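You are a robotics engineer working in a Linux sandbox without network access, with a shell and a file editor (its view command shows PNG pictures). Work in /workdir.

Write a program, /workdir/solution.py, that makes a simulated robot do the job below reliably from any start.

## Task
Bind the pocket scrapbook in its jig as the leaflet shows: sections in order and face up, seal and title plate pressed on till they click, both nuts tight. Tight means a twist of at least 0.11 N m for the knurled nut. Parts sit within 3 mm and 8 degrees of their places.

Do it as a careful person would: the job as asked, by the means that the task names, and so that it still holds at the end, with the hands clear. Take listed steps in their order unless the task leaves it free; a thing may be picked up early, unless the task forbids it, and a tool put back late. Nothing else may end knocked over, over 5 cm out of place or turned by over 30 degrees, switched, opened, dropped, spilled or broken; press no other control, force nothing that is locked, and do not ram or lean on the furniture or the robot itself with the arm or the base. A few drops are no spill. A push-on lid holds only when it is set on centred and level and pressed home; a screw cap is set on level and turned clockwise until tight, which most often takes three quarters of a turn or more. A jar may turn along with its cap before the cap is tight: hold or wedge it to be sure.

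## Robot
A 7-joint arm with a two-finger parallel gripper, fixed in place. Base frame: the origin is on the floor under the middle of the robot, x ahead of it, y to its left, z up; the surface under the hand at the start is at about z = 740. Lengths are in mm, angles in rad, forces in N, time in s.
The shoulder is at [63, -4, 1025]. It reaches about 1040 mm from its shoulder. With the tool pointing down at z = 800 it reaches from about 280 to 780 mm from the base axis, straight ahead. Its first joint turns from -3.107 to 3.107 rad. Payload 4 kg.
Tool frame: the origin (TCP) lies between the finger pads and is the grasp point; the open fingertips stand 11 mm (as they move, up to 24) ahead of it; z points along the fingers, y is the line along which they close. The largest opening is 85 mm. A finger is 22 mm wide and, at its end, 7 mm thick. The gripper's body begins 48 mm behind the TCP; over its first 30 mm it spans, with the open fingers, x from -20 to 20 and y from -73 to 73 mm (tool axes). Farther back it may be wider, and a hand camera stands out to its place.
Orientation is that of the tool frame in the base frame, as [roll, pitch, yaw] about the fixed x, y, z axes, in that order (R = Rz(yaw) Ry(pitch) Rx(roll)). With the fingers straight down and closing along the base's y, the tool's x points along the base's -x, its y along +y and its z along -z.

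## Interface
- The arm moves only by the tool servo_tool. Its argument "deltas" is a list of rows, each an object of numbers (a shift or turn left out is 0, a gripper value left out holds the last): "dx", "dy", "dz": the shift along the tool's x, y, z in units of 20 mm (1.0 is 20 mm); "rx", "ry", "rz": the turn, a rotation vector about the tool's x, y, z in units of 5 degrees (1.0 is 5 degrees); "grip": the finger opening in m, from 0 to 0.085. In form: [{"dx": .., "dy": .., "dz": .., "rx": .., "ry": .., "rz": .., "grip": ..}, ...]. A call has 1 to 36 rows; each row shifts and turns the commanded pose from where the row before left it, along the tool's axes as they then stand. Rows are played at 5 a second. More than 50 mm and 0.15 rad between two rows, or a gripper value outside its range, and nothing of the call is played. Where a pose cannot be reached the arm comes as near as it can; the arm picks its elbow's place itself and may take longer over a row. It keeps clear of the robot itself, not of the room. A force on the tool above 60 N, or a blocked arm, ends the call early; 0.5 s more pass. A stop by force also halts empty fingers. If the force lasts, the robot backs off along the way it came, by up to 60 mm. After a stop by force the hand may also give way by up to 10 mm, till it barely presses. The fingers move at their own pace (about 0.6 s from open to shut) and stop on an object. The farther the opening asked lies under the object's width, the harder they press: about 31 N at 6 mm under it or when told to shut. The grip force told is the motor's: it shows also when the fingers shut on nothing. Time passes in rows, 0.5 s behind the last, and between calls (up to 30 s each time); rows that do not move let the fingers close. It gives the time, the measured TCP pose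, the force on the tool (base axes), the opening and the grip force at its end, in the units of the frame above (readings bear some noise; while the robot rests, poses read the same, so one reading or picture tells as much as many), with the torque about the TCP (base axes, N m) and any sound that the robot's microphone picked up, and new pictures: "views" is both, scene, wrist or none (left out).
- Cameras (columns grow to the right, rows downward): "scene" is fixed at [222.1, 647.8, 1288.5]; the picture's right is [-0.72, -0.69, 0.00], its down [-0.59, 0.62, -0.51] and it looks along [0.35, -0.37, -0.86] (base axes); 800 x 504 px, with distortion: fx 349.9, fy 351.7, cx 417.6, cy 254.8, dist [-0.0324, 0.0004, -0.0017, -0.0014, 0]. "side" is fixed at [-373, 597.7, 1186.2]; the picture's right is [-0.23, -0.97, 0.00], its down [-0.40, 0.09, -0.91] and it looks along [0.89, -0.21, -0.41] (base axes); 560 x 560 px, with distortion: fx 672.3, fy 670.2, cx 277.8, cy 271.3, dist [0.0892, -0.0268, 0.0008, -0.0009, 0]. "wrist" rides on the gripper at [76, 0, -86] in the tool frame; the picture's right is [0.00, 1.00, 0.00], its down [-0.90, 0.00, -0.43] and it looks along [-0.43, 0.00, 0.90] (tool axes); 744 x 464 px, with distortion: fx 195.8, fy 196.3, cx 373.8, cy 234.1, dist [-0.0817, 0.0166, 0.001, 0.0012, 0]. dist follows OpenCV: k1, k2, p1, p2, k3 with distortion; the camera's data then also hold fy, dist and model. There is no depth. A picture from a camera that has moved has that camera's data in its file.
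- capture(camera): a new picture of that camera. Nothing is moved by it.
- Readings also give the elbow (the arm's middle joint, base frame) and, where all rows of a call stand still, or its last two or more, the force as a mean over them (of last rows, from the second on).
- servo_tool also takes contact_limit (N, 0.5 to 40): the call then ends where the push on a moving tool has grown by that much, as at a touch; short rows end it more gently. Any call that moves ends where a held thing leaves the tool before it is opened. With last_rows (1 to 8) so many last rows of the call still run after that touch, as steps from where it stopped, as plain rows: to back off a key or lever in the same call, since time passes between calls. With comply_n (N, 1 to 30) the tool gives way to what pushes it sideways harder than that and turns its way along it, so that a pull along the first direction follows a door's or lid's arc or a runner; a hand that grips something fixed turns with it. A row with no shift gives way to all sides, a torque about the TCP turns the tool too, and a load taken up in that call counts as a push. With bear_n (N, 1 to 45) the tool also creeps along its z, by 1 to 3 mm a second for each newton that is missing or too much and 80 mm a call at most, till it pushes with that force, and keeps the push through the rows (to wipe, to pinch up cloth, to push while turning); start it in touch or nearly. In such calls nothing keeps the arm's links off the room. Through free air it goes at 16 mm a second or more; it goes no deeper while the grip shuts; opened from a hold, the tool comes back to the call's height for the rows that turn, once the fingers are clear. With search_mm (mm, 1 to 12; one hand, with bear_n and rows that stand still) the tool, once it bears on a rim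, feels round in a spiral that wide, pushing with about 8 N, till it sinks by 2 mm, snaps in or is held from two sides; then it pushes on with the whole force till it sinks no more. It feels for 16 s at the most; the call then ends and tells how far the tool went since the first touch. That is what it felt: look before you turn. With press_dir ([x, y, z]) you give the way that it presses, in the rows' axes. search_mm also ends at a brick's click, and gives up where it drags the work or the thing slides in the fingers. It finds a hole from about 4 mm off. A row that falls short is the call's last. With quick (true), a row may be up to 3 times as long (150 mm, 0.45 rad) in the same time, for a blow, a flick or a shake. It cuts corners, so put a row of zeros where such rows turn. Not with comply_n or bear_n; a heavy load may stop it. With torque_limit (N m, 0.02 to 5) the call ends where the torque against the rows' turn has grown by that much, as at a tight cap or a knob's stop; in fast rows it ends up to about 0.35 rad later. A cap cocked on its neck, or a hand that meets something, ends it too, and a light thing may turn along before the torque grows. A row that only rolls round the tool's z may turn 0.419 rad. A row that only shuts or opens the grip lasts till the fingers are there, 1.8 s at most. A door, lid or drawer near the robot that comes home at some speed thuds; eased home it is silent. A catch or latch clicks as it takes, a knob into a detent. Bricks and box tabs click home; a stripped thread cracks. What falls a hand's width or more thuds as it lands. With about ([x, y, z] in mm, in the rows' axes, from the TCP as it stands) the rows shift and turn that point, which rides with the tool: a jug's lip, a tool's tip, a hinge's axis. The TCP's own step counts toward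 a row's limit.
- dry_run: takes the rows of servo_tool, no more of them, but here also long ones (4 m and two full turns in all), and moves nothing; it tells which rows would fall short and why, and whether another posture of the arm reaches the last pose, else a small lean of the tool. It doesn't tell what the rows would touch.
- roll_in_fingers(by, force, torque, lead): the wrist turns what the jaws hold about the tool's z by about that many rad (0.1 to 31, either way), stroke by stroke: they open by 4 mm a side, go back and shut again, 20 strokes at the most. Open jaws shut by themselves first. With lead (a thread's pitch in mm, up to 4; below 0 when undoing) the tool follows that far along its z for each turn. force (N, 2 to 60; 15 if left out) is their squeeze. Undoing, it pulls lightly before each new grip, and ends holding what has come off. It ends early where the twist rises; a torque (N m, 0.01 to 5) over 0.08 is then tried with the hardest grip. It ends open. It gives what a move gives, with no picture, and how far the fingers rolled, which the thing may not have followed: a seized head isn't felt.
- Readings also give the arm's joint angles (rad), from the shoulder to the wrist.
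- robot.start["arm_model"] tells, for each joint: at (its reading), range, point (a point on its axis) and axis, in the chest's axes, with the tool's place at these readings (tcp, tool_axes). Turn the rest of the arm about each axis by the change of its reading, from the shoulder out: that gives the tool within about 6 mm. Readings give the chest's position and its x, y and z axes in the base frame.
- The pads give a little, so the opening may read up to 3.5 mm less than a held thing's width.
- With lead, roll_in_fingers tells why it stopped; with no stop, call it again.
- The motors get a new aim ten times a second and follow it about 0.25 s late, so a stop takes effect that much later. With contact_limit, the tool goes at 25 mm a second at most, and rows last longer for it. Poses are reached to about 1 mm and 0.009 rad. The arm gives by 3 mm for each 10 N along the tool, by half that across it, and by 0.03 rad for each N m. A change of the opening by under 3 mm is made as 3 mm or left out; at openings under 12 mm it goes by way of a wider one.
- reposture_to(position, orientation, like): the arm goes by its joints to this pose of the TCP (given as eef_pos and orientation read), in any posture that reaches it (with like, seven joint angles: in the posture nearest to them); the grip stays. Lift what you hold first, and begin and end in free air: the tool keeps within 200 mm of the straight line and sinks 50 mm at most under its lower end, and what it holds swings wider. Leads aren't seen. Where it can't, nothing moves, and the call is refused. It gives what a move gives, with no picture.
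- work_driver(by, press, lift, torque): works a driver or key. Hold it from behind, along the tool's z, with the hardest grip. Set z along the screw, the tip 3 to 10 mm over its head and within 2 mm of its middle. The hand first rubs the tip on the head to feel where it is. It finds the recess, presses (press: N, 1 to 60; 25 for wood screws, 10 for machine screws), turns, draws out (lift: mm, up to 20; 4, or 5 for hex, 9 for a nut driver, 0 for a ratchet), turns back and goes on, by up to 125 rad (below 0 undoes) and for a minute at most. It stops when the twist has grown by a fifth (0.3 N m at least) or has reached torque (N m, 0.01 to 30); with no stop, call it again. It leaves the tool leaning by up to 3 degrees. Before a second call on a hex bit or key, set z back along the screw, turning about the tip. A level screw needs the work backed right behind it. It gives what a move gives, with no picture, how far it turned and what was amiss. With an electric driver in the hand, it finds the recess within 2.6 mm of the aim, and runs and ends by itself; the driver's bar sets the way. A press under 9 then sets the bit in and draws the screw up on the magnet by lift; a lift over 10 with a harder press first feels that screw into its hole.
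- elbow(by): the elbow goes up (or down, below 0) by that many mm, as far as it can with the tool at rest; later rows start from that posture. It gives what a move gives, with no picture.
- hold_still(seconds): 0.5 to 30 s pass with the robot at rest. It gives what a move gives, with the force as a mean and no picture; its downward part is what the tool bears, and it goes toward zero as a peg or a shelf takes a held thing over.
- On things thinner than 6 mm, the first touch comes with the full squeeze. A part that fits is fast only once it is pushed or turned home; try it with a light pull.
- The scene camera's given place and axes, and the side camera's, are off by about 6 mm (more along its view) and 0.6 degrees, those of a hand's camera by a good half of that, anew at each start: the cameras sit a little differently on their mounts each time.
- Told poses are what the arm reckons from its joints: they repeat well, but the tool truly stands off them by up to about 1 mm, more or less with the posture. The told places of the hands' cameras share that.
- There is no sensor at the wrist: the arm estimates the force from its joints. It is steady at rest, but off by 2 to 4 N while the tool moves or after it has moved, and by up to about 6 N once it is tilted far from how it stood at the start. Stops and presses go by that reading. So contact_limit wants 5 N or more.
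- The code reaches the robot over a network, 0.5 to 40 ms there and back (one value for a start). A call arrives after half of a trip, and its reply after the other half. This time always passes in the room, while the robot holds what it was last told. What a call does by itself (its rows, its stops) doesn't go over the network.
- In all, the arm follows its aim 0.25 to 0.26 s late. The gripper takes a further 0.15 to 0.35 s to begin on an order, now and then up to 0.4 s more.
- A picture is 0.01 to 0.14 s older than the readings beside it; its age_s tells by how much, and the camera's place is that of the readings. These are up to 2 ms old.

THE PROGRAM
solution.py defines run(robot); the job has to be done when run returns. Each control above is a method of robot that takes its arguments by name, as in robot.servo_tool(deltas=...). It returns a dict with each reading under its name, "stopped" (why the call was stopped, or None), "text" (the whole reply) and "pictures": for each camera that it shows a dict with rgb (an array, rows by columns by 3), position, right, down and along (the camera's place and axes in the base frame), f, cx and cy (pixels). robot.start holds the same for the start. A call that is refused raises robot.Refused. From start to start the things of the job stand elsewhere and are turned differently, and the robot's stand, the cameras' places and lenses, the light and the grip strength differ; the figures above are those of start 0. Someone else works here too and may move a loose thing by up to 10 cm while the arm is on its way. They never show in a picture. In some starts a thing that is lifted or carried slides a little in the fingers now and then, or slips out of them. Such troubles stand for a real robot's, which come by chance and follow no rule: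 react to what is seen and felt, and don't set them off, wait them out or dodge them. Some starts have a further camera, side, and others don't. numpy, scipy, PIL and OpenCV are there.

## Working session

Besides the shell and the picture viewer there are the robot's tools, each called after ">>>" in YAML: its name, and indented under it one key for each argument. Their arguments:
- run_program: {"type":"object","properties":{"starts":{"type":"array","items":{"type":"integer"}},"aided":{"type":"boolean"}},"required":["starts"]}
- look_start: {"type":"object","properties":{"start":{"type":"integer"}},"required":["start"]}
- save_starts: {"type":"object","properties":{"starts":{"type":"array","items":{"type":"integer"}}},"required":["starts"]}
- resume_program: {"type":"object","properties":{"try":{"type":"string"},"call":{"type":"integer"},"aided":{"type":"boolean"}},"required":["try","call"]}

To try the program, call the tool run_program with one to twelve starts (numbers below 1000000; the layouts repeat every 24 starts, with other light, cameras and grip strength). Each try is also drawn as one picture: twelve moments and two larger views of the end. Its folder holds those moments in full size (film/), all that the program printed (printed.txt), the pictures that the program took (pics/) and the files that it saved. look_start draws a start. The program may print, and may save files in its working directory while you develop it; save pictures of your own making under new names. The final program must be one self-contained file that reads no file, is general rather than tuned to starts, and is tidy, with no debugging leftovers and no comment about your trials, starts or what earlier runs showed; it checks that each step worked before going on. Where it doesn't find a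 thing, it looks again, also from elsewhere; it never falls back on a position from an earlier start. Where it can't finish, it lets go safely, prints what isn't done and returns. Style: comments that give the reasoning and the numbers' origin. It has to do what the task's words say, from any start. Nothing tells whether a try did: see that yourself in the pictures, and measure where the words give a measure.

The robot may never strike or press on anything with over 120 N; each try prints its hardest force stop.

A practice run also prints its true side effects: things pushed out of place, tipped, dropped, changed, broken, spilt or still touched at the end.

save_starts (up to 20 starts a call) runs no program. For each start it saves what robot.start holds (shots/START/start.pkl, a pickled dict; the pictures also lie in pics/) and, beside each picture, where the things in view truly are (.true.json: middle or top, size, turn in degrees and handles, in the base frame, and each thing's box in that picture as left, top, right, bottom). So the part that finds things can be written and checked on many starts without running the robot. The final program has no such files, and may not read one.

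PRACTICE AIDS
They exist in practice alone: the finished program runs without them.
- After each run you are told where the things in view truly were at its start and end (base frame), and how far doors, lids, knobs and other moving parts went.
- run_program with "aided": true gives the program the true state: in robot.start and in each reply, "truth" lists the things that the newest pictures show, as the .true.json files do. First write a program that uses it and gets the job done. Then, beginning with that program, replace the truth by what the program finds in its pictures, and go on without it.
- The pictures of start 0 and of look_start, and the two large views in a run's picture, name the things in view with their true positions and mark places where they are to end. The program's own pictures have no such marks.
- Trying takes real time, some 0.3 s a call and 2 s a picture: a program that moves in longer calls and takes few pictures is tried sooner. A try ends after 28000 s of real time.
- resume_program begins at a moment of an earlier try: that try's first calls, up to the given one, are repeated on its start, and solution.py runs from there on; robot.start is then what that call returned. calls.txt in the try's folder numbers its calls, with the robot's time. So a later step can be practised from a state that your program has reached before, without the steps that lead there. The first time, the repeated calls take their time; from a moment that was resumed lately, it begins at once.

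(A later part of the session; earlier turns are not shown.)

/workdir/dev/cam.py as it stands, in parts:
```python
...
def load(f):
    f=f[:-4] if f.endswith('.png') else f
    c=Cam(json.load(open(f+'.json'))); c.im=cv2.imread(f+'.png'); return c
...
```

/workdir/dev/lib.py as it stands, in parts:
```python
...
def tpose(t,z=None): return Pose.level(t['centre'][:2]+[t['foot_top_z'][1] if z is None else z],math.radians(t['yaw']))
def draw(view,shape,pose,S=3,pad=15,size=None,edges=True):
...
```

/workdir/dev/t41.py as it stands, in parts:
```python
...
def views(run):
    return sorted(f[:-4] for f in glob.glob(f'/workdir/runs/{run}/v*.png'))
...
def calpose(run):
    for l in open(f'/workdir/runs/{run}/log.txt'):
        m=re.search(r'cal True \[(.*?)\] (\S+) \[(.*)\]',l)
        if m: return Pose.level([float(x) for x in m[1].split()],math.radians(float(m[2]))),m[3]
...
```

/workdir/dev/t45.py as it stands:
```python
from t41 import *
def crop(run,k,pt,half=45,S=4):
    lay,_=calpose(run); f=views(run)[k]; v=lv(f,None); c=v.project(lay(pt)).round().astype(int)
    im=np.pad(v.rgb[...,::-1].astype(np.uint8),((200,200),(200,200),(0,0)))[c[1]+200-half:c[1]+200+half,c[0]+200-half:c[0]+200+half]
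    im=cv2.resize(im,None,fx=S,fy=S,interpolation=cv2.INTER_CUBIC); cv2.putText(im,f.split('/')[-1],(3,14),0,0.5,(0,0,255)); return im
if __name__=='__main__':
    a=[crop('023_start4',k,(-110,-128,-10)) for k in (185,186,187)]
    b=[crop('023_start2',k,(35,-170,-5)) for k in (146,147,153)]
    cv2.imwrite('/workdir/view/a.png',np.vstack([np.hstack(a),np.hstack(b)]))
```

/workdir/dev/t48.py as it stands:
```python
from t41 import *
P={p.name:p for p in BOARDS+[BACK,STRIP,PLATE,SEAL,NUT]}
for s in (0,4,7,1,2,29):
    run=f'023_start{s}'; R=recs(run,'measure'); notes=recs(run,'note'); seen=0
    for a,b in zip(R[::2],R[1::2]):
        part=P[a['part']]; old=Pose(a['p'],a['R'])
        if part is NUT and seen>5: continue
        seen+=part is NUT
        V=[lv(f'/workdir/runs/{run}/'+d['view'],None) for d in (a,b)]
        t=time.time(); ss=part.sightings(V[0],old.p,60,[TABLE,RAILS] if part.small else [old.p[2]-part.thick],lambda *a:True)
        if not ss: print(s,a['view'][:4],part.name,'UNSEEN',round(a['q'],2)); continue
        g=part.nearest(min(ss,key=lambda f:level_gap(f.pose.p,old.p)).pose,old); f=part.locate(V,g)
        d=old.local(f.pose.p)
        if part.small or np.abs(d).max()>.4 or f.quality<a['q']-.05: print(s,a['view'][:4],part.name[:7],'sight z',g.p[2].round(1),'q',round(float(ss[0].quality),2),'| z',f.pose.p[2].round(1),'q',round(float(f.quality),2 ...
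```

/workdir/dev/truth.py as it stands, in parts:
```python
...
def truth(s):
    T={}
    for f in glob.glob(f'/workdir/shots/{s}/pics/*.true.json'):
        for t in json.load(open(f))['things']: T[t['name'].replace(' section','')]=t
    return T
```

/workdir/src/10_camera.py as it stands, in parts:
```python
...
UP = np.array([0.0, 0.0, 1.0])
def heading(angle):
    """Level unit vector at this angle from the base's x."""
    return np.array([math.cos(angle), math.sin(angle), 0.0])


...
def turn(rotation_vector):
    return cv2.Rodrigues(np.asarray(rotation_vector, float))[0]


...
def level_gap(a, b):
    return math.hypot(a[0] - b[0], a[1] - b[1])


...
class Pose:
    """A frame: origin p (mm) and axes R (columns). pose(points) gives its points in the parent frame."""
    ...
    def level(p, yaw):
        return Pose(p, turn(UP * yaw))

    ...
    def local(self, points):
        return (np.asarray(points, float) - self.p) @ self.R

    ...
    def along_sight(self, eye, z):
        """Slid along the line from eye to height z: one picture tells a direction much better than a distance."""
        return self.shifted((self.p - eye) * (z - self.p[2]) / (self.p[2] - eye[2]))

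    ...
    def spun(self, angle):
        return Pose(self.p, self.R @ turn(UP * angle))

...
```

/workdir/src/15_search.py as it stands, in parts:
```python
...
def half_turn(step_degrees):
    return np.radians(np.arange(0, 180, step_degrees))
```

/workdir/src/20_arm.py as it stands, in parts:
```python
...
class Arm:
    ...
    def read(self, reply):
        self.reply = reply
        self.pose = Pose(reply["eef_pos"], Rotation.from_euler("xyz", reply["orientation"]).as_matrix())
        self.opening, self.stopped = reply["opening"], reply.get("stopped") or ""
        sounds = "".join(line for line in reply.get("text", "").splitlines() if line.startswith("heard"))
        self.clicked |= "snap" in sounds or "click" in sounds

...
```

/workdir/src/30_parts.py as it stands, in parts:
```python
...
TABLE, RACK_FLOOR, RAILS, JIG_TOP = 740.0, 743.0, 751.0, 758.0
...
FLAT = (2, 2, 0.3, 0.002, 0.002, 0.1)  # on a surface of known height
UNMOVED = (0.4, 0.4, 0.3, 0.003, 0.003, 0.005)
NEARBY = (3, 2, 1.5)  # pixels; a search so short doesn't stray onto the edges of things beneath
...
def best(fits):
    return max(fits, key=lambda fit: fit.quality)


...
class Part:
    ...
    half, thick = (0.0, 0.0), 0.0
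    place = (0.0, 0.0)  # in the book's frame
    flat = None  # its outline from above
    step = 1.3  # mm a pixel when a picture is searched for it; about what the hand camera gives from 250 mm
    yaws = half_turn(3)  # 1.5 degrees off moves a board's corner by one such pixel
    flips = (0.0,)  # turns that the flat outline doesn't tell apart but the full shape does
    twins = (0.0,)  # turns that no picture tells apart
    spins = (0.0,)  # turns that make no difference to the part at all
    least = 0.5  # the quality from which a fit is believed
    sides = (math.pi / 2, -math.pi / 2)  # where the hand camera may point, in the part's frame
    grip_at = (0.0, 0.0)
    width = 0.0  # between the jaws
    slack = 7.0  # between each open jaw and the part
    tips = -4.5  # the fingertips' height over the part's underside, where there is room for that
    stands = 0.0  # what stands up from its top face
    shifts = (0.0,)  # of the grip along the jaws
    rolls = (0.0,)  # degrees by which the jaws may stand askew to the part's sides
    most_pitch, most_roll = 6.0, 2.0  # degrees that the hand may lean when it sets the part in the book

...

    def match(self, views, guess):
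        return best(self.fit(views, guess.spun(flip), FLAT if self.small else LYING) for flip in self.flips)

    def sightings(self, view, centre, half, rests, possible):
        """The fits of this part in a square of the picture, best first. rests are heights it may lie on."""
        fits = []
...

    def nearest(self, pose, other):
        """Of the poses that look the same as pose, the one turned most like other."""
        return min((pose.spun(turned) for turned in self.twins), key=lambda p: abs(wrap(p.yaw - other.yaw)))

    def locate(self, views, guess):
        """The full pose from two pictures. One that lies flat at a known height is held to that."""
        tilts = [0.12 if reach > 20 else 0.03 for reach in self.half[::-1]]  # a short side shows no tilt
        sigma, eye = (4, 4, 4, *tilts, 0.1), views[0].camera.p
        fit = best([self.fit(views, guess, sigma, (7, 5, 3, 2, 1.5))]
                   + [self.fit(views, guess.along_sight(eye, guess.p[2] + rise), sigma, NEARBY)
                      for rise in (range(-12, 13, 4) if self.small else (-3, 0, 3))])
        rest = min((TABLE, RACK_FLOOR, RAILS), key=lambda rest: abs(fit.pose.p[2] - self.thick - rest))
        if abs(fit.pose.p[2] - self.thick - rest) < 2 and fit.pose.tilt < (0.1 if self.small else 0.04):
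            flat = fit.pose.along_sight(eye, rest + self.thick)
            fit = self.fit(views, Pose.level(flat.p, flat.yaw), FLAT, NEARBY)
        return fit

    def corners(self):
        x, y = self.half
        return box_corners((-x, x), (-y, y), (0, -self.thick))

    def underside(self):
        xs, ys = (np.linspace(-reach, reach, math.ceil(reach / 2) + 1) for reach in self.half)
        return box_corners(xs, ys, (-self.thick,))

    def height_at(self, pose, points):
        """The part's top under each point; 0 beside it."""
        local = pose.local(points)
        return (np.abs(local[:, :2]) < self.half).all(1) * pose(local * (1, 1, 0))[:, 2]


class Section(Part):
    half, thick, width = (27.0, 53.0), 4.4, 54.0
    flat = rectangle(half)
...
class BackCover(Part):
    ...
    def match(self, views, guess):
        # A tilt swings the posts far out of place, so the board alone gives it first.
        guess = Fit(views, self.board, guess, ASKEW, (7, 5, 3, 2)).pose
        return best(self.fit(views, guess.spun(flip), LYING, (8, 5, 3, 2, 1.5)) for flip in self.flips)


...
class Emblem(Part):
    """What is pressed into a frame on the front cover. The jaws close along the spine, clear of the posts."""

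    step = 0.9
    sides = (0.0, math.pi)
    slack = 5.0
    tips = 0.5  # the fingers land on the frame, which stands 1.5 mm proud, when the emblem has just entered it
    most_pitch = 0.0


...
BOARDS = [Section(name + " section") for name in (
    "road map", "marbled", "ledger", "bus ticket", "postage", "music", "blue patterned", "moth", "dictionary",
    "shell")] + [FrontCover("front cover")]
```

View /workdir/view/a.png

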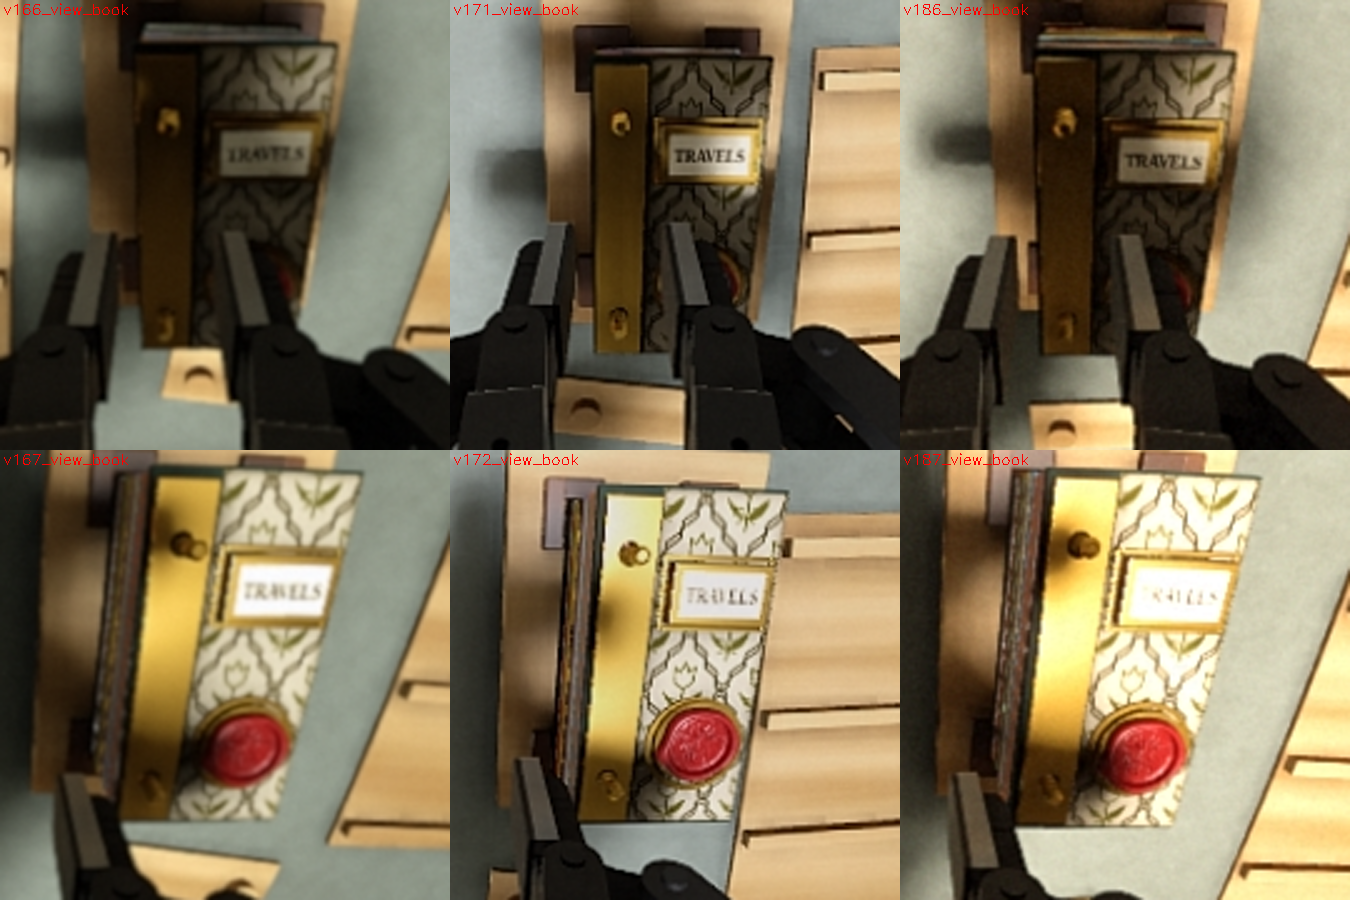

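```bash
cd /workdir; for s in 0 4 7 1 2; do echo "--- $s"; sed -n '/== press_on title/,/== thread brass/p' runs/023_start$s/log.txt | grep -v "note" | cut -c1-150 | head -34; done
```

```text
--- 0
[704 c466 v143] == press_on title plate cpu 57
[715 c474 v147]   measure q 0.75 (28.1,-145.8,756.0 y10.6 t0.0) from (31.4,-144.9,765.0 y13.1 t0.5)
[716 c475 v147]  grasp title plate (28.1,-145.8,756.0 y10.6 t0.0) side 0 cost 0.0 lean [-0.  0.] roll -29 doubt 2.8 w 0.1
[720 c478 v147]   grip 8 17.9 [0.6, -1.3, 0.4]
[721 c480 v148]   hold [-0.57 -0.    0.27] [-0.09  0.05  0.16] sup 0.98 op 17.9
[724 c482 v149]   book (0.0,-0.1,757.9 y0.0 t0.0)
[729 c484 v150]   hold [-0.83 -0.    0.17] [-0.09  0.03  0.24] sup 1.0 op 17.9
[737 c490 v150]   feel press_on True above goal 3.9 side [0.05 0.02] F [-0.7, -1.7, 2.9]
[738 c491 v150]   bear 12 834.2 [-2.6, -4.0, 11.6] False
[740 c492 v150] HEARD ['heard: snap'] [-3.5, -6.1, 20.2]
[740 c492 v150]   bear 22 831.8 [-3.5, -6.1, 20.2] True
[741 c493 v150]   bear 3 833.4 [-0.2, -0.7, 4.1] True
[744 c498 v152] == press_on seal cpu 61
[756 c506 v156]   measure q 0.72 (-34.7,-140.6,758.1 y-1.4 t0.0) from (-33.3,-141.2,765.7 y-5.5 t0.3)
[757 c507 v156]  grasp seal (-34.7,-140.6,758.1 y-1.4 t0.0) side 0 cost 0.0 lean [-0.  0.] roll -46 doubt 1.6 w 0.1
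[762 c510 v156]   grip 18 27.2 [1.3, -2.0, 1.9]
[763 c512 v157]   hold [ 0.91 -0.77  0.42] [-0.21  0.27 -0.08] sup 0.68 op 27.2
[765 c514 v158]   book (0.8,0.3,758.1 y-0.2 t0.0)
[771 c516 v159]   hold [ 0.96 -1.27  1.17] [-0.19  0.31  0.03] sup 0.62 op 27.2
[779 c522 v159]   feel press_on True above goal 5.4 side [0.41 0.49] F [0.7, -2.1, 2.5]
[780 c523 v159]   bear 12 834.1 [0.3, -2.9, 11.3] False
[781 c524 v159] HEARD ['heard: snap'] [-3.0, -6.5, 23.8]
[781 c524 v159]   bear 22 834.3 [-3.0, -6.5, 23.8] True
[783 c525 v159]   bear 3 834.3 [1.4, -0.7, 3.2] True
[786 c530 v161] == thread brass strip cpu 62
--- 4
[534 c392 v124] == press_on title plate cpu 44
[547 c402 v129]   measure q 0.75 (65.5,-144.4,756.0 y-8.9 t0.0) from (68.5,-145.2,759.6 y-10.0 t0.1)
[548 c403 v129]  grasp title plate (65.5,-144.4,756.0 y-8.9 t0.0) side 0 cost 0.0 lean [0. 0.] roll -40 doubt 2.5 w 0.1
[551 c406 v129]   grip 8 18.0 [1.0, 0.0, 0.8]
[552 c408 v130]   hold [-1.28  0.   -1.28] [ 0.04 -0.42  0.09] sup 0.84 op 18.0
[555 c410 v131]   book (0.1,0.0,757.6 y0.2 t0.0)
[560 c412 v132]   hold [-1.46  0.   -0.97] [ 0.03 -0.39 -0.34] sup 0.96 op 18.0
[563 c414 v132]   feel press_on True above goal 3.0 side [0.34 0.18] F [0.6, 2.8, 2.7]
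[564 c415 v132]   bear 12 834.4 [0.5, 2.8, 11.1] False
[566 c416 v132] HEARD ['heard: snap'] [-5.0, 7.8, 22.6]
[566 c416 v132]   bear 22 833.9 [-5.0, 7.8, 22.6] True
[567 c417 v132]   bear 3 834.0 [0.5, 3.3, 2.6] True
[571 c422 v134] == press_on seal cpu 47
[587 c434 v140]   FORGET seal (5.1,-136.2,771.6 y-50.2 t0.3)
[600 c442 v144]   measure q 0.61 (2.9,-135.1,757.9 y-10.3 t0.0) from (4.3,-135.4,767.8 y0.5 t0.2)
[602 c443 v144]  grasp seal (2.9,-135.1,757.9 y-10.3 t0.0) side 0 cost 0.0 lean [-0.  0.] roll -47 doubt 1.6 w 0.1
[606 c447 v144]   grip 18 27.5 [1.4, -1.1, 1.2]
[607 c449 v145]   hold [ 0.39 -0.43  0.47] [ 0.18 -0.08  0.  ] sup 0.66 op 27.5
[609 c451 v146]   book (1.0,-0.1,758.1 y-0.3 t0.0)
[615 c453 v147]   hold [ 0.16 -0.9   1.52] [ 0.16 -0.04 -0.46] sup 0.75 op 27.5
[622 c458 v147]   feel press_on True above goal 4.9 side [ 0.34 -0.02] F [-0.6, 0.6, 3.3]
[623 c459 v147]   bear 12 833.0 [-1.4, 2.6, 10.6] False
[624 c460 v147] HEARD ['heard: snap'] [-5.0, 4.7, 21.4]
[624 c460 v147]   bear 22 831.5 [-5.0, 4.7, 21.4] True
[625 c461 v147]   bear 3 833.2 [-0.1, 0.8, 3.6] True
[629 c466 v149] == thread brass strip cpu 51
--- 7
[682 c470 v144] == press_on title plate cpu 47
[693 c478 v148]   measure q 0.74 (42.1,-169.7,755.9 y3.4 t0.0) from (46.2,-168.6,767.9 y3.8 t0.1)
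[694 c479 v148]  grasp title plate (42.1,-169.7,755.9 y3.4 t0.0) side 0 cost 0.0 lean [-0.  0.] roll -35 doubt 2.9 w 0.1
[698 c482 v148]   grip 8 18.0 [-1.6, -1.3, -1.2]
[699 c484 v149]   hold [ 2.17  0.01 -0.05] [ 0.09 -0.01  0.1 ] sup 0.53 op 18.0
[702 c486 v150]   book (-0.3,0.2,757.8 y0.1 t0.0)
[708 c488 v151]   hold [ 1.97  0.01 -0.02] [ 0.09 -0.    0.2 ] sup 0.54 op 18.0
[717 c495 v151]   feel press_on False above goal 3.6 side [0.84 0.21] F [0.0, -3.2, 2.7]
[718 c496 v151]   bear 12 833.8 [-0.4, -4.9, 11.2] False
[719 c497 v151] HEARD ['heard: snap'] [-1.9, -7.2, 21.6]
[719 c497 v151]   bear 22 832.1 [-1.9, -7.2, 21.6] True
[721 c498 v151]   bear 3 833.2 [1.3, -1.9, 3.9] True
[725 c503 v153] == press_on seal cpu 50
[741 c513 v158]   FORGET seal (-23.3,-169.0,772.4 y92.0 t0.3)
[762 c527 v165]   FORGET seal (-20.5,-169.8,770.5 y84.2 t0.4)
[762 c527 v165] SETBACK found no way to take the seal
[781 c540 v171]   measure q 0.59 (-21.4,-173.7,758.1 y5.7 t0.0) from (-20.5,-173.4,764.5 y12.1 t0.4)
[782 c541 v171]  grasp seal (-21.4,-173.7,758.1 y5.7 t0.0) side 0 cost 0.0 lean [0. 0.] roll -38 doubt 3.0 w 0.1
[786 c544 v171]   grip 18 27.6 [0.3, -1.4, 0.9]
[787 c546 v172]   hold [1.16 0.18 0.73] [-0.05 -0.08 -0.95] sup 0.7 op 27.6
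[789 c548 v173]   book (-0.1,0.0,757.9 y0.4 t0.0)
[795 c550 v174]   hold [1.96 0.18 0.84] [-0.03 -0.08 -0.28] sup 0.64 op 27.2
[798 c552 v174]   feel press_on True above goal 4.8 side [ 0.4  -0.02] F [-0.9, -1.0, -0.3]
[799 c553 v174]   bear 12 833.8 [-2.4, -2.8, 11.4] False
[801 c554 v174] HEARD ['heard: snap'] [-3.5, -5.5, 22.9]
[801 c554 v174]   bear 22 831.6 [-3.5, -5.5, 22.9] True
[802 c555 v174]   bear 3 833.4 [0.5, 0.1, 4.0] True
[806 c560 v176] == thread brass strip cpu 56
--- 1
[517 c372 v118] == press_on title plate cpu 42
[534 c386 v125]   measure q 0.79 (44.4,-165.6,755.8 y-9.6 t0.0) from (47.6,-165.9,763.7 y-5.3 t0.5)
[534 c387 v125]  grasp title plate (44.4,-165.6,755.8 y-9.6 t0.0) side 0 cost 0.0 lean [-0.  0.] roll -46 doubt 3.1 w 0.1
[538 c390 v125]   grip 8 8.0 [-0.1, 0.8, 5.2]
[540 c391 v125]   grip 28 28.2 [-0.3, 1.6, 0.4]
[549 c396 v127]   measure q 0.8 (48.0,-161.7,751.7 y-9.4 t0.7) from (46.4,-161.6,752.0 y-8.9 t0.5)
[550 c397 v127]  grasp title plate (48.0,-161.7,751.7 y-9.4 t0.7) side 180 cost 0.0 lean [-0.  0.] roll 134 doubt 3.1 w 0.1
[553 c400 v127]   grip 8 17.9 [-0.4, 1.1, 2.3]
[555 c402 v128]   hold [ 0.74 -0.    0.63] [ 0.2  -0.16  0.27] sup 0.71 op 17.9
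[557 c404 v129]   book (-1.1,0.3,758.3 y0.1 t0.0)
[563 c406 v130]   hold [ 0.33 -0.    1.15] [ 0.19 -0.22  0.83] sup 0.84 op 17.9
[566 c408 v130]   feel press_on True above goal 2.9 side [-0.05 -0.31] F [-0.3, 2.2, 2.1]
[567 c409 v130]   bear 12 831.9 [-0.4, -0.3, 11.3] False
[569 c410 v130]   bear 22 831.0 [-0.3, -2.8, 21.4] False
[570 c411 v130]   bear 30 830.4 [-1.7, -5.4, 30.1] False
[578 c416 v132]   book (-1.3,0.8,757.7 y-0.1 t0.0)
[578 c416 v132]  REFIND BOOK
[583 c420 v134]   book (-2.3,0.6,759.0 y-0.1 t0.0)
[583 c420 v134]  REFIND BOOK
[588 c424 v136]   book (-2.1,0.5,758.7 y-0.1 t0.0)
[588 c424 v136]  REFIND BOOK
[588 c424 v136] SETBACK the book is not in sight
[596 c427 v136]   feel set_aside True above goal 2.5 side [-0.6   0.07] F [-1.4, 0.6, 1.0]
[599 c429 v136]  set aside at (120.6,31.1,748.0 y3.5 t0.0)
[606 c433 v138]   measure q 0.83 (116.9,30.2,748.1 y1.9 t0.0) from (116.2,29.9,744.4 y1.6 t0.5)
[608 c434 v138]  grasp title plate (116.9,30.2,748.1 y1.9 t0.0) side 0 cost 0.0 lean [0. 0.] roll -44 doubt 2.1 w 0.1
[611 c437 v138]   grip 8 17.9 [0.6, 2.3, 2.1]
[612 c439 v139]   hold [-1.98  0.   -0.91] [-0.32  0.02 -0.36] sup 0.97 op 17.9
[617 c441 v140]   book (-1.4,1.2,758.1 y-0.2 t0.0)
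[622 c443 v141]   hold [-2.11  0.01 -1.  ] [-0.32  0.01 -0.19] sup 0.99 op 17.9
[625 c445 v141]   feel press_on False above goal 2.2 side [0.04 0.62] F [-0.1, 0.9, 4.7]
[626 c446 v141]   bear 12 833.5 [-0.6, -0.3, 10.1] False
[628 c447 v141] HEARD ['heard: snap'] [-2.4, -3.6, 22.2]
[628 c447 v141]   bear 22 831.3 [-2.4, -3.6, 22.2] True
--- 2
[675 c458 v139] == press_on title plate cpu 53
[686 c464 v142]   FORGET title plate (36.7,-177.2,764.4 y-11.9 t0.8)
[703 c474 v147]   measure q 0.81 (33.9,-174.9,756.1 y-12.4 t0.0) from (38.7,-176.9,771.4 y-12.9 t0.1)
[704 c475 v147]  grasp title plate (33.9,-174.9,756.1 y-12.4 t0.0) side 0 cost 0.0 lean [-0.  0.] roll -49 doubt 3.1 w 0.1
[708 c478 v147]   grip 8 8.0 [-1.9, 1.9, 4.8]
[710 c479 v147]   grip 28 28.0 [-1.0, 0.9, 0.4]
[717 c482 v148]   FORGET title plate (33.9,-174.9,756.1 y-12.4 t0.0)
[725 c486 v150]   FORGET title plate (37.6,-160.7,750.7 y-7.3 t0.2)
[735 c490 v152]   FORGET title plate (36.9,-161.4,751.3 y-15.3 t0.3)
[747 c496 v155]   FORGET title plate (36.9,-160.8,748.3 y-22.6 t0.2)
[757 c500 v157]   FORGET title plate (37.2,-161.4,748.7 y-15.4 t0.2)
[767 c504 v159]   FORGET title plate (37.2,-161.6,750.6 y-15.2 t0.4)
[779 c510 v162]   FORGET title plate (37.2,-161.2,749.2 y-24.1 t0.1)
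[779 c510 v162] SETBACK found no way to take the title plate
[793 c517 v165]   FORGET title plate (37.4,-161.2,749.9 y-22.8 t0.3)
[806 c523 v168]   FORGET title plate (37.2,-160.8,749.1 y-23.8 t0.1)
[818 c529 v171]   FORGET title plate (37.2,-160.6,749.9 y-22.5 t0.3)
[830 c535 v174]   FORGET title plate (37.6,-160.9,750.2 y-22.9 t0.3)
[840 c539 v176]   FORGET title plate (37.3,-161.6,750.6 y-15.2 t0.4)
[851 c543 v178]   FORGET title plate (37.0,-161.5,749.2 y-15.3 t0.2)
[851 c543 v178] SETBACK found no way to take the title plate
[862 c548 v180]   FORGET title plate (37.0,-161.5,748.8 y-15.3 t0.2)
[872 c552 v182]   FORGET title plate (37.1,-161.5,750.6 y-15.3 t0.4)
[884 c558 v185]   FORGET title plate (37.1,-160.6,749.9 y-23.8 t0.1)
[894 c562 v187]   FORGET title plate (36.8,-161.5,748.5 y-15.4 t0.2)
[905 c566 v189]   FORGET title plate (37.2,-161.6,750.9 y-15.2 t0.4)
[915 c570 v191]   FORGET title plate (37.3,-161.9,750.8 y-15.3 t0.3)
[926 c576 v194]   measure q 0.74 (37.6,-162.4,752.9 y-15.8 t0.7) from (36.7,-161.5,746.0 y-18.6 t0.1)
[928 c577 v194]  grasp title plate (37.6,-162.4,752.9 y-15.8 t0.7) side 0 cost 0.0 lean [0. 0.] roll -53 doubt 0.9 w 0.1
[933 c581 v194]   grip 8 7.7 [-1.2, 0.6, 6.9]
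[935 c582 v194]   grip 28 28.0 [-1.4, 1.1, 0.5]
[948 c591 v198]   FORGET title plate (38.3,-159.3,748.6 y-6.4 t0.1)
[959 c597 v201]   FORGET title plate (38.1,-159.5,749.8 y-6.6 t0.1)
[969 c603 v204]   FORGET title plate (38.5,-159.6,748.2 y-7.3 t0.2)
```

```bash
cd /workdir; for s in 29 4; do grep -A14 "== survey" runs/023_start$s/log.txt | cut -c1-190; done; grep -n "grasp m\|FORGET m\|SETBACK" runs/023_start29/log.txt | head -20 | cut -c1-170; cat dev/train.py
```

```text
19:[82 c45 v20] SETBACK the book is not in sight
20:[84 c46 v20] SETBACK found no free place for the back cover
21:[84 c47 v20] SETBACK found no free place for the back cover
22:[86 c48 v20] SETBACK found no free place for the back cover
24:[90 c52 v22] SETBACK the back cover sits askew in the fingers
25:[91 c53 v22] SETBACK found no free place for the back cover
26:[92 c54 v22] SETBACK found no free place for the back cover
27:[93 c55 v22] SETBACK found no free place for the back cover
61:[203 c136 v54]  grasp marbled section (-359.9,-59.4,755.3 y2.3 t0.0) side 90 cost 0.0 lean [ 0. -0.] roll 0 doubt 10.2 w 1.15
108:[449 c284 v103] SETBACK the music section is not in sight
109:[495 c301 v111] SETBACK the music section is not in sight
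110:[543 c318 v119] SETBACK the music section is not in sight
111:[586 c333 v126]   FORGET music section (175.2,-174.7,748.6 y-91.9 t2.3)
112:[630 c351 v135] SETBACK the music section is not in sight
113:[683 c372 v145]   FORGET music section (-52.1,-162.7,755.2 y-91.8 t3.0)
114:[725 c390 v154] SETBACK the music section is not in sight
115:[771 c407 v162]   FORGET music section (-49.6,-165.6,752.3 y-91.6 t1.6)
116:[813 c425 v171] SETBACK the music section is not in sight
117:[852 c440 v178]   FORGET music section (170.7,-169.9,756.8 y-92.1 t0.6)
118:[895 c458 v187] SETBACK the music section is not in sight
# trains LOOKS from survey runs (truth labels) and full runs (measure/held records)
from lib import *
import pickle,re
N=[b.name.replace(' section','') for b in BOARDS]
M=json.load(open('mounts.json'))
def JJ(s): J=tpose(tr(s)['binding jig'],758); return J.spun(math.pi) if s in(8,11) else J
def survey(s,views,high):
    L=s%24; T=tr(L); table=table_colour(high,JJ(L)); D=[]
    for v in views:
        for k,(n,b) in enumerate(zip(N,BOARDS)):
            g=tpose(T[n],751+b.thick); d=v.camera.p-g.p
            if d[2]<0.5*np.linalg.norm(d) or v.plan(g,(24,49),2.0)[1].mean()<.6: continue
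            f=b.fit([v],g,LYING)
            if f.support<.5 or level_gap(f.pose.p,g.p)>5: continue
            D.append((s,k,*looks(v,f.pose,table),'survey'))
    return D
def cached(name,fn):
    f=f'cache/{name}.pkl'; os.makedirs('cache',exist_ok=True)
    if not os.path.exists(f): pickle.dump(fn(),open(f,'wb'))
    return pickle.load(open(f,'rb'))
def r22(s):
    fs=sorted(glob.glob(f'../runs/022_start{s}/v*.png')); m=np.array(json.load(open(fs[-1][:-4]+'.json'))['mount'])
    V=[lv(f[:-4],m) for f in fs]; return survey(s,V[1:],V[1])
def r08(s):
    V=[sv(s,k,np.array(M[str(s)])) for k in range(1,16)]; return survey(s,V,V[0])
def full(d):
    s=int(d.split('start')[-1]); T=tr(s%24); D=[]; k=None
    for l in open(d+'/data.jsonl'):
        r=json.loads(l)
        if r['part'] not in [b.name for b in BOARDS] or r['kind']=='note': continue
        if r['kind']=='measure':
            c=[i for i,n in enumerate(N) if level_gap(T[n]['centre'],r['p'])<6 and BOARDS[i].name==r['part']]; k=c[0] if c else None
        if k is not None and r['q']>.5: D.append((s,k,*looks(lv(d+'/'+r['view'],None),Pose(r['p'],r['R']),np.array(r['table'])),r['kind']))
    return D
D=sum([cached(f'r22_{s}',lambda:r22(s)) for s in range(24,36)]+[cached(f'r08_{s}',lambda:r08(s)) for s in range(24)],[])
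for d in sorted(glob.glob('../runs/*_start*')):
    if os.path.exists(d+'/data.jsonl') and os.path.exists(d+'/film.png') and '022_' not in d and not os.path.exists(d+'/skip'): D+=cached(os.path.basename(d),lambda:full(d))
D=[d for d in D if d[3]>0]
S,K,X,W,KIND=(np.array([d[i] for d in D]) for i in range(5))
def segres(X,a,b,sd):
    d=(b-a)/sd; r=(X[:,None]-a)/sd; t=np.clip((r*d).sum(-1)/(d*d).sum(-1),-.15,1.15); return r-t[...,None]*d
def train(X,K,W):
    mu=np.array([np.average(X[K==k],0,W[K==k]) for k in range(11)]); sd=np.sqrt(np.average((X-mu[K])**2,0,W))
    for it in range(4):
        a,b=[],[]
        for k in range(11):
            r=(X[K==k]-mu[k])/sd; w=W[K==k]; v=np.linalg.svd(r*np.sqrt(w)[:,None],full_matrices=False)[2][0]; v=v*np.sign(v[2]); t=r@v
            lo,hi=np.percentile(t[w>.2],[3,97]); a.append(mu[k]+lo*v*sd); b.append(mu[k]+hi*v*sd)
        a,b=np.array(a),np.array(b); r=segres(X,a,b,sd)[np.arange(len(X)),K]*sd; sd=np.sqrt(np.average(r**2,0,W)+(.3*sd)**2)
    return a,b,sd
Mi=np.zeros((len(X),11))
for fold in range(6):
    te=S%6==fold; Mi[te]=(3*np.log1p(segres(X[te],*train(X[~te],K[~te],W[~te]))**2/5)).sum(-1)
true=Mi[np.arange(len(X)),K]; O=Mi.copy(); O[np.arange(len(X)),K]=1e9; mg=O.min(1)-true
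for kind in set(KIND):
    m=KIND==kind; print(kind,m.sum(),'weight',np.percentile(W[m],[0,1,5,50]),'wrong',[f"{(mg[m&z]<0).sum()}/{(m&z).sum()}" for z in (W>.7,(W>.3)&(W<=.7),W<=.3)],'margin',np.percentile(mg[m&(W>.5)],[0,1,5,50]),'true',np.percentile(true[m&(W>.5)],[50,95,99,100]))
for i in np.argsort(mg+100*(W<.5))[:8]: print('  ',S[i],N[K[i]],'as',N[O[i].argmin()],KIND[i],round(W[i],2),round(mg[i],1),round(true[i],1))
if 'write' in sys.argv:
    a,b,sd=train(X,K,W); s=open('../src/50_stock.py').read(); f=lambda m:"("+", ".join(f"{v:.2f}".replace('-0.00','0.00') for v in m)+")"
    s=re.sub(r"LOOKS = np.*?\nLOOKS_SPREAD = np.*?\n","LOOKS = np.array([\n"+"".join(f"    [{f(p)},  # {n}\n     {f(q)}],\n" for p,q,n in zip(a,b,N))+"])\nLOOKS_SPREAD = np.array("+f(sd)+")\n",s,flags=re.S)
    open('../src/50_stock.py','w').write(s)
```

```bash
cd /workdir; for s in 29 4; do grep -A12 "road map section (" runs/023_start$s/log.txt | head -12| cut -c1-150; done; sed -n '100,110p' runs/023_start29/log.txt | cut -c1-170; python -c "
import json;t=json.load(open('sv/5/truth.json'))
for k in t: print(k,t[k]['centre'])" | grep -i "music\|moth\|jig"
```

```text
[162 c108 v45]    road map section (234.4,22.8,757.0 y-8.4 t0.9) q 0.79 doubt 10.2 next 28.9 rival 16.7
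[162 c108 v45]    marbled section (-360.6,-59.5,751.9 y2.3 t0.8) q 0.76 doubt 15.0 next 40.9 rival 26.9
[162 c108 v45]    ledger section (219.5,-116.4,756.0 y-4.2 t0.6) q 0.88 doubt 12.3 next 33.9 rival 23.6
[162 c108 v45]    bus ticket section (-187.3,84.3,755.3 y0.2 t0.7) q 0.65 doubt 13.7 next 43.7 rival 16.4
[162 c108 v45]    postage section (322.1,12.7,755.8 y-8.0 t0.9) q 0.91 doubt 6.2 next 54.7 rival 21.9
[162 c108 v45]    music section NONE
[162 c108 v45]    blue patterned section (147.1,31.6,756.9 y-3.9 t1.5) q 0.57 doubt 21.0 next 21.9 rival 37.9
[162 c108 v45]    moth section (-272.2,-57.5,756.8 y2.2 t0.6) q 0.81 doubt 16.9 next 16.4 rival 26.0
[162 c108 v45]    dictionary section (307.2,-126.3,755.7 y-8.2 t0.5) q 0.93 doubt 5.0 next 16.7 rival 25.0
[162 c108 v45]    shell section (-275.2,82.5,756.8 y2.2 t1.0) q 0.81 doubt 13.6 next 23.9 rival 17.3
[162 c108 v45]    front cover (132.1,-106.3,755.2 y-6.0 t1.3) q 0.82 doubt 12.9 next 23.8 rival 28.3
[162 c108 v45]    tracks 13 bare 32 false [('(-312.9,80.8,750.0 y-178.7 t6.0)', 0.55, 25), ('(285.7,18.4,755.5 y171.5 t1.2)', 0.6, 27), ('(-362.8,80.2
[110 c69 v31]    road map section (241.1,71.4,756.8 y-4.7 t0.3) q 0.97 doubt 3.8 next 26.0 rival 19.9
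[110 c69 v31]    marbled section (-306.4,-77.7,755.1 y-6.6 t0.1) q 0.79 doubt 8.1 next 65.8 rival 46.5
[110 c69 v31]    ledger section (235.3,-68.5,756.4 y-0.9 t0.7) q 0.95 doubt 5.1 next 52.1 rival 34.6
[110 c69 v31]    bus ticket section (-113.6,37.2,756.6 y-8.7 t0.7) q 0.92 doubt 5.5 next 49.3 rival 19.0
[110 c69 v31]    postage section (329.7,67.2,756.2 y-4.6 t0.2) q 0.93 doubt 6.3 next 57.1 rival 25.7
[110 c69 v31]    music section (-219.4,-89.7,756.7 y-6.8 t0.2) q 0.96 doubt 3.1 next 23.4 rival 24.1
[110 c69 v31]    blue patterned section (153.7,75.7,756.2 y-0.7 t0.9) q 0.96 doubt 3.9 next 40.9 rival 45.5
[110 c69 v31]    moth section (-287.7,60.7,756.0 y-8.8 t0.4) q 0.88 doubt 9.3 next 57.6 rival 19.9
[110 c69 v31]    dictionary section (323.0,-72.6,756.3 y-4.7 t0.2) q 0.88 doubt 4.6 next 19.9 rival 23.4
[110 c69 v31]    shell section (-200.6,48.9,756.3 y-6.8 t0.2) q 0.96 doubt 3.7 next 37.7 rival 35.9
[110 c69 v31]    front cover (147.3,-64.9,756.8 y-2.4 t2.0) q 0.75 doubt 9.1 next 35.6 rival 31.5
[110 c69 v31]    tracks 16 bare 61 false [('(-291.5,30.3,760.2 y171.0 t2.0)', 0.52, 20), ('(293.0,70.9,756.0 y175.3 t1.1)', 0.52, 26), ('(369.4,-145.1
[344 c240 v83]   book (29.5,-68.5,757.7 y3.4 t0.0)
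[344 c240 v83]  REFIND BOOK
[347 c242 v84]   book (29.6,-68.4,757.6 y3.4 t0.0)
[352 c244 v85]   hold [-0.15 -0.91 -0.55] [-0.24 -0.35  0.03] sup 0.91 op 54.1
[355 c246 v85]   feel slide_on False above goal -0.1 side [-0.13 -0.06] F [-0.8, -0.2, 1.6]
[357 c247 v85]   feel slide_on False above goal 0.0 side [0.27 0.14] F [-1.0, -0.6, 3.2]
[361 c252 v87] == thread music section cpu 42
[399 c266 v94]  DRAG music section (93.7,-100.4,757.6 y173.5 t0.8)
[449 c284 v103] SETBACK the music section is not in sight
[495 c301 v111] SETBACK the music section is not in sight
[543 c318 v119] SETBACK the music section is not in sight
binding jig [387.0, 446.0, 751.0]
music section [118.0, 377.0, 753.0]
moth section [21.0, 511.0, 753.0]
```

```bash
cd /workdir/dev; cat > t54.py <<'E'
from t45 import *
run='023_start29'; vs=views(run); lay,_=calpose(run); t=tr(5); ims=[]
for k in range(28,45):
    v=lv(vs[k],None); g=tpose(t['moth'],755.4)
    if level_gap(v.camera.p,g.p)<190:
        f=BOARDS[0].match([v],g); print(k,lay.local(g.p),lay.local(v.camera.p),round(f.support,2),round(f.shown,2),round(f.quality,2),f.pose.p-g.p)
        ims.append(cv2.resize(draw(v,BOARDS[0].shape,f.pose,S=2,pad=25),(240,360)))
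cv2.imwrite('../view/a.png',np.hstack(ims[:6]))
E
python t54.py
```

```text
31 [-363.57   81.45   -2.6 ] [-216.42   79.27  230.43] 0.41 1.0 0.4 [ 1.25 -0.93  0.18]
40 [-363.57   81.45   -2.6 ] [-188.29   81.62  181.71] 0.35 1.0 0.34 [-0.43 -0.75 -1.57]
41 [-363.57   81.45   -2.6 ] [-272.56  -57.75  181.48] 0.99 0.05 0.02 [ 0.06 -1.19 -0.55]
42 [-363.57   81.45   -2.6 ] [-275.68   81.6   180.19] 0.57 1.0 0.56 [ 0.37 -0.88 -0.94]
43 [-363.57   81.45   -2.6 ] [-314.     79.15  181.6 ] 0.68 1.0 0.66 [ 0.8  -1.2   0.35]
44 [-363.57   81.45   -2.6 ] [-330.93  -60.87  180.9 ] 1.0 0.04 0.01 [ 0.05 -0.99 -0.47]
```

View /workdir/view/a.png

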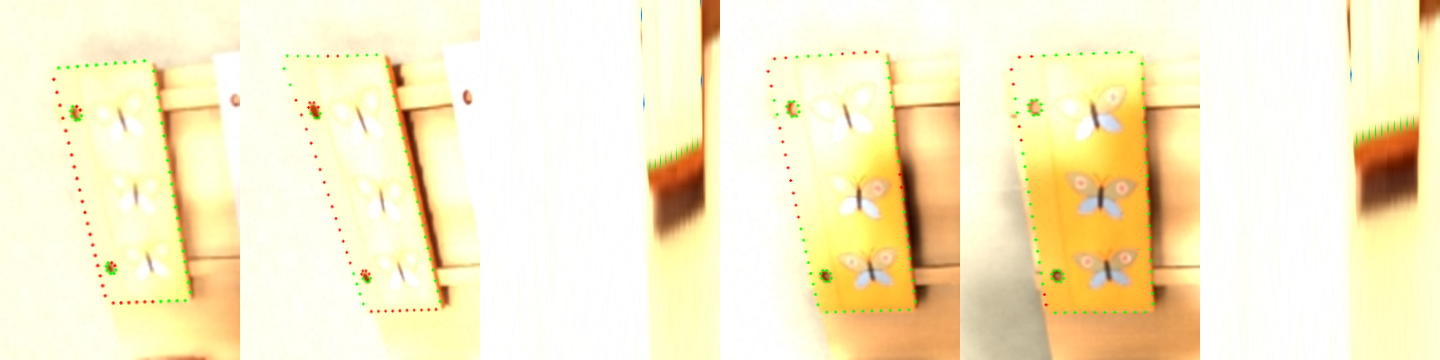

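```bash
cd /workdir; python - <<'E'
import re
def sub(f,a,b,n=1):
    s=open(f).read(); assert s.count(a)>=1,(f,a); open(f,'w').write(s.replace(a,b) if n==0 else s.replace(a,b,n))
f='src/30_parts.py'
s=open(f).read()
i=s.index('    def locate(self, views, guess):'); j=s.index('    def corners(self):')
s=s[:i]+'''    def locate(self, views, guess):
        """The full pose from two pictures. One that lies flat at a known height is held to that."""
        tilts = [0.12 if reach > 20 else 0.03 for reach in self.half[::-1]]  # a short side shows no tilt
        sigma, eye = (4, 4, 4, *tilts, 0.1), views[0].camera.p
        if self.small:  # the first picture is from straight above, and leaves only the height open
            guess = self.fit(views[:1], guess, FLAT).pose
            heights = np.arange(max(guess.p[2] - 14, TABLE + self.thick), guess.p[2] + 15)
            z = max(heights, key=lambda z: self.fit(views[1:], guess.along_sight(eye, z), UNMOVED, (1.5,)).quality)
            fit = self.fit(views, guess.along_sight(eye, z), sigma, (2, 1.5))
        else:
            fit = best([self.fit(views, guess, sigma, (7, 5, 3, 2, 1.5))]
                       + [self.fit(views, guess.along_sight(eye, guess.p[2] + rise), sigma, NEARBY) for rise in (-3, 0, 3)])
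        for rest, within in self.rests:
            if abs(fit.pose.p[2] - self.thick - rest) < within and fit.pose.tilt < (0.1 if self.small else 0.04):
                flat = fit.pose.along_sight(eye, rest + self.thick)
                return self.fit(views[:1] if self.small else views, Pose.level(flat.p, flat.yaw), FLAT, NEARBY)
        return fit

    def in_jaws(self, view, pose, side):
        """The best fit of a part that was held at pose, but may have slid in the jaws or turned between them."""
        along, across = heading(side), heading(side + math.pi / 2)
        shifts = [Pose(mm * UP) for mm in (0, -3, -6, 3)]
        if self.small:
            return best(self.fit([view], pose @ shift, (0.7, 0.7, 1.5, 0.005, 0.005, 0.02), NEARBY) for shift in shifts)
        shifts += [Pose(mm * along) for mm in (-4, 4)] + [Pose(0 * UP, turn(a * across)) for a in (-0.14, -0.07, 0.07, 0.14)]
        sigma = np.r_[1 + 2 * np.abs(along[:2]), 1.0, 0.05 - 0.035 * np.abs(along[:2]), 0.03]
        return best(self.fit([view], pose @ shift, sigma, NEARBY) for shift in shifts)

'''+s[j:]
open(f,'w').write(s)
sub(f,'''    least = 0.5  # the quality from which a fit is believed
''','''    least = 0.5  # the quality from which a fit is believed
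    rests = ((RAILS, 2.0), (RACK_FLOOR, 1.5), (TABLE, 2.0))  # usual heights, and from how near each is taken as true
''')
sub(f,'''    step = 0.9
    sides = (0.0, math.pi)
    slack = 5.0
''','''    step = 0.9
    rests = ((RAILS, 6.0), (RACK_FLOOR, 1.5), (TABLE, 2.0))  # their stands are as high as the rails
    sides = (0.0, math.pi)
    slack = 5.0
''')
sub(f,'''    def nearest(self, pose, other):
        """The lobes''','''    def match(self, views, guess):
        return best(self.fit(views, guess.spun(angle), FLAT, NEARBY) for angle in 2 * half_turn(15))

    def nearest(self, pose, other):
        """The lobes''')
E
cd dev; python t48.py 2>&1 | awk '{print}' | head -48
```

```text
0 v145 title p sight z 756.0 q 0.7 | z 756.0 q 0.71 old 0.75 [ 0.36 -0.06 -0.03] 1.4 0.5s
0 v154 seal sight z 758.1 q 0.75 | z 758.1 q 0.76 old 0.72 [-0.53 -0.48  0.04] -1.8 0.3s
0 v174 nut sight z 750.5 q 0.62 | z 750.5 q 0.62 old 0.9 [-0.2   0.02 -0.02] 0.0 0.1s
0 v177 nut sight z 750.5 q 0.74 | z 753.5 q 0.81 old 0.8 [ 0.36 -0.16 -0.06] 0.0 0.1s
0 v182 nut sight z 750.5 q 0.78 | z 750.5 q 0.78 old 0.77 [ 0.17 -0.13  0.07] 0.0 0.1s
0 v193 nut sight z 761.5 q 0.84 | z 753.5 q 0.77 old 0.77 [ 0.17 -0.21  0.01] -0.0 0.1s
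0 v203 nut sight z 750.5 q 0.84 | z 753.5 q 0.86 old 0.89 [ 0.05  0.01 -0.03] -0.0 0.1s
0 v206 nut sight z 750.5 q 0.9 | z 750.5 q 0.9 old 0.87 [ 0.03 -0.02  0.02] -0.0 0.1s
4 v069 postage sight z 755.5 q 0.8 | z 756.0 q 0.84 old 0.85 [ 0.16 -0.25  0.59] 0.1 0.3s
4 v127 title p sight z 756.0 q 0.67 | z 756.0 q 0.67 old 0.75 [ 2.6  -0.16 -0.04] -0.2 0.5s
4 v142 seal sight z 758.1 q 0.63 | z 758.1 q 0.61 old 0.61 [-0.37 -0.14  0.15] -3.8 0.3s
4 v170 nut sight z 750.5 q 0.73 | z 750.5 q 0.72 old 0.74 [-0.23 -0.64 -0.09] 0.0 0.1s
4 v193 nut sight z 750.5 q 0.73 | z 750.5 q 0.73 old 0.74 [-0.27 -2.1   2.06] -0.0 0.1s
4 v197 nut sight z 750.5 q 0.74 | z 756.2 q 0.63 old 0.6 [ 1.75 -0.4   2.74] 0.0 0.1s
4 v213 nut sight z 750.5 q 0.84 | z 756.2 q 0.75 old 0.65 [ 3.89 -1.66 15.83] -0.0 0.1s
4 v215 nut sight z 750.5 q 0.76 | z 753.5 q 0.75 old 0.73 [-0.1 -0.3 -0.1] -0.0 0.1s
7 v146 title p sight z 745.0 q 0.62 | z 756.0 q 0.61 old 0.74 [1.98 0.7  0.11] 3.8 0.5s
7 v169 seal sight z 758.0 q 0.65 | z 758.1 q 0.67 old 0.59 [-0.16  0.36 -0.03] 1.9 0.3s
7 v189 nut sight z 750.5 q 0.93 | z 753.5 q 0.91 old 0.83 [ 0.33 -0.36  0.04] -0.0 0.1s
7 v193 nut sight z 750.5 q 0.8 | z 753.5 q 0.77 old 0.72 [ 0.49  3.9  14.79] 0.0 0.1s
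7 v195 nut sight z 750.5 q 0.58 | z 753.5 q 0.49 old 0.53 [-2.91  1.87 12.38] -0.0 0.1s
7 v324 nut UNSEEN 0.81
7 v339 nut sight z 750.5 q 0.52 | z 753.5 q 0.52 old 0.81 [ 0.08  0.05 -0.09] -0.0 0.1s
1 v123 title p sight z 756.0 q 0.68 | z 756.0 q 0.7 old 0.79 [2.11 0.14 0.16] 2.1 0.5s
1 v125 title p sight z 745.0 q 0.72 | z 755.9 q 0.7 old 0.8 [-2.58 -0.29  4.23] 0.7 0.5s
1 v136 title p sight z 745.0 q 0.89 | z 747.9 q 0.85 old 0.83 [ 0.15 -0.31 -0.14] -0.0 0.5s
1 v175 seal sight z 758.0 q 0.63 | z 758.0 q 0.56 old 0.6 [ 0.34 -0.31 -0.09] -9.3 0.3s
1 v197 nut sight z 750.5 q 0.61 | z 750.5 q 0.61 old 0.86 [ 0.2   0.08 -0.  ] -0.0 0.1s
1 v208 nut sight z 750.5 q 0.65 | z 755.2 q 0.73 old 0.67 [0.36 0.6  1.56] -0.0 0.1s
2 v145 title p sight z 745.0 q 0.76 | z 756.0 q 0.78 old 0.81 [ 0.25 -0.15 -0.12] 0.1 0.5s
2 v192 title p sight z 756.0 q 0.81 | z 756.0 q 0.81 old 0.74 [ 0.59 -0.07  3.13] -0.1 0.5s
2 v210 title p sight z 756.0 q 0.61 | z 756.0 q 0.61 old 0.41 [-1.3  -1.59  4.27] -11.8 0.5s
2 v212 title p sight z 756.0 q 0.73 | z 756.0 q 0.76 old 0.47 [-1.54 -2.17  7.95] -11.0 0.5s
2 v220 title plate UNSEEN 0.44
2 v228 title p sight z 756.0 q 0.65 | z 756.0 q 0.65 old 0.56 [-0.03 -0.06 -0.07] -0.2 0.5s
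2 v231 title p sight z 745.0 q 0.67 | z 748.0 q 0.64 old 0.6 [1.11 0.29 5.58] -1.4 0.5s
2 v237 title p sight z 756.0 q 0.65 | z 756.0 q 0.65 old 0.67 [-0.93 -0.17  4.6 ] -0.9 0.5s
2 v240 title p sight z 745.0 q 0.83 | z 748.0 q 0.83 old 0.8 [-0.02 -0.07  0.14] 0.5 0.5s
2 v246 title p sight z 756.1 q 0.79 | z 756.1 q 0.79 old 0.8 [-4.28  0.79 17.08] -0.9 0.5s
2 v249 title p sight z 756.1 q 0.79 | z 745.0 q 0.71 old 0.75 [-0.   -0.02  0.07] -0.3 0.5s
2 v251 title p sight z 756.1 q 0.72 | z 748.0 q 0.63 old 0.76 [-3.36  0.14  3.02] -0.4 0.5s
2 v257 title p sight z 756.0 q 0.61 | z 745.0 q 0.63 old 0.69 [-4.69  0.24 -8.42] 0.1 0.6s
2 v260 title p sight z 756.1 q 0.76 | z 744.9 q 0.68 old 0.77 [-2.57 -0.17 -0.02] -0.8 0.5s
2 v267 title p sight z 745.0 q 0.61 | z 745.0 q 0.63 old 0.7 [-0.71 -0.17 -2.83] -0.9 0.5s
2 v269 title p sight z 745.0 q 0.76 | z 745.0 q 0.76 old 0.79 [-0.15 -0.02 -0.01] -0.1 0.5s
```

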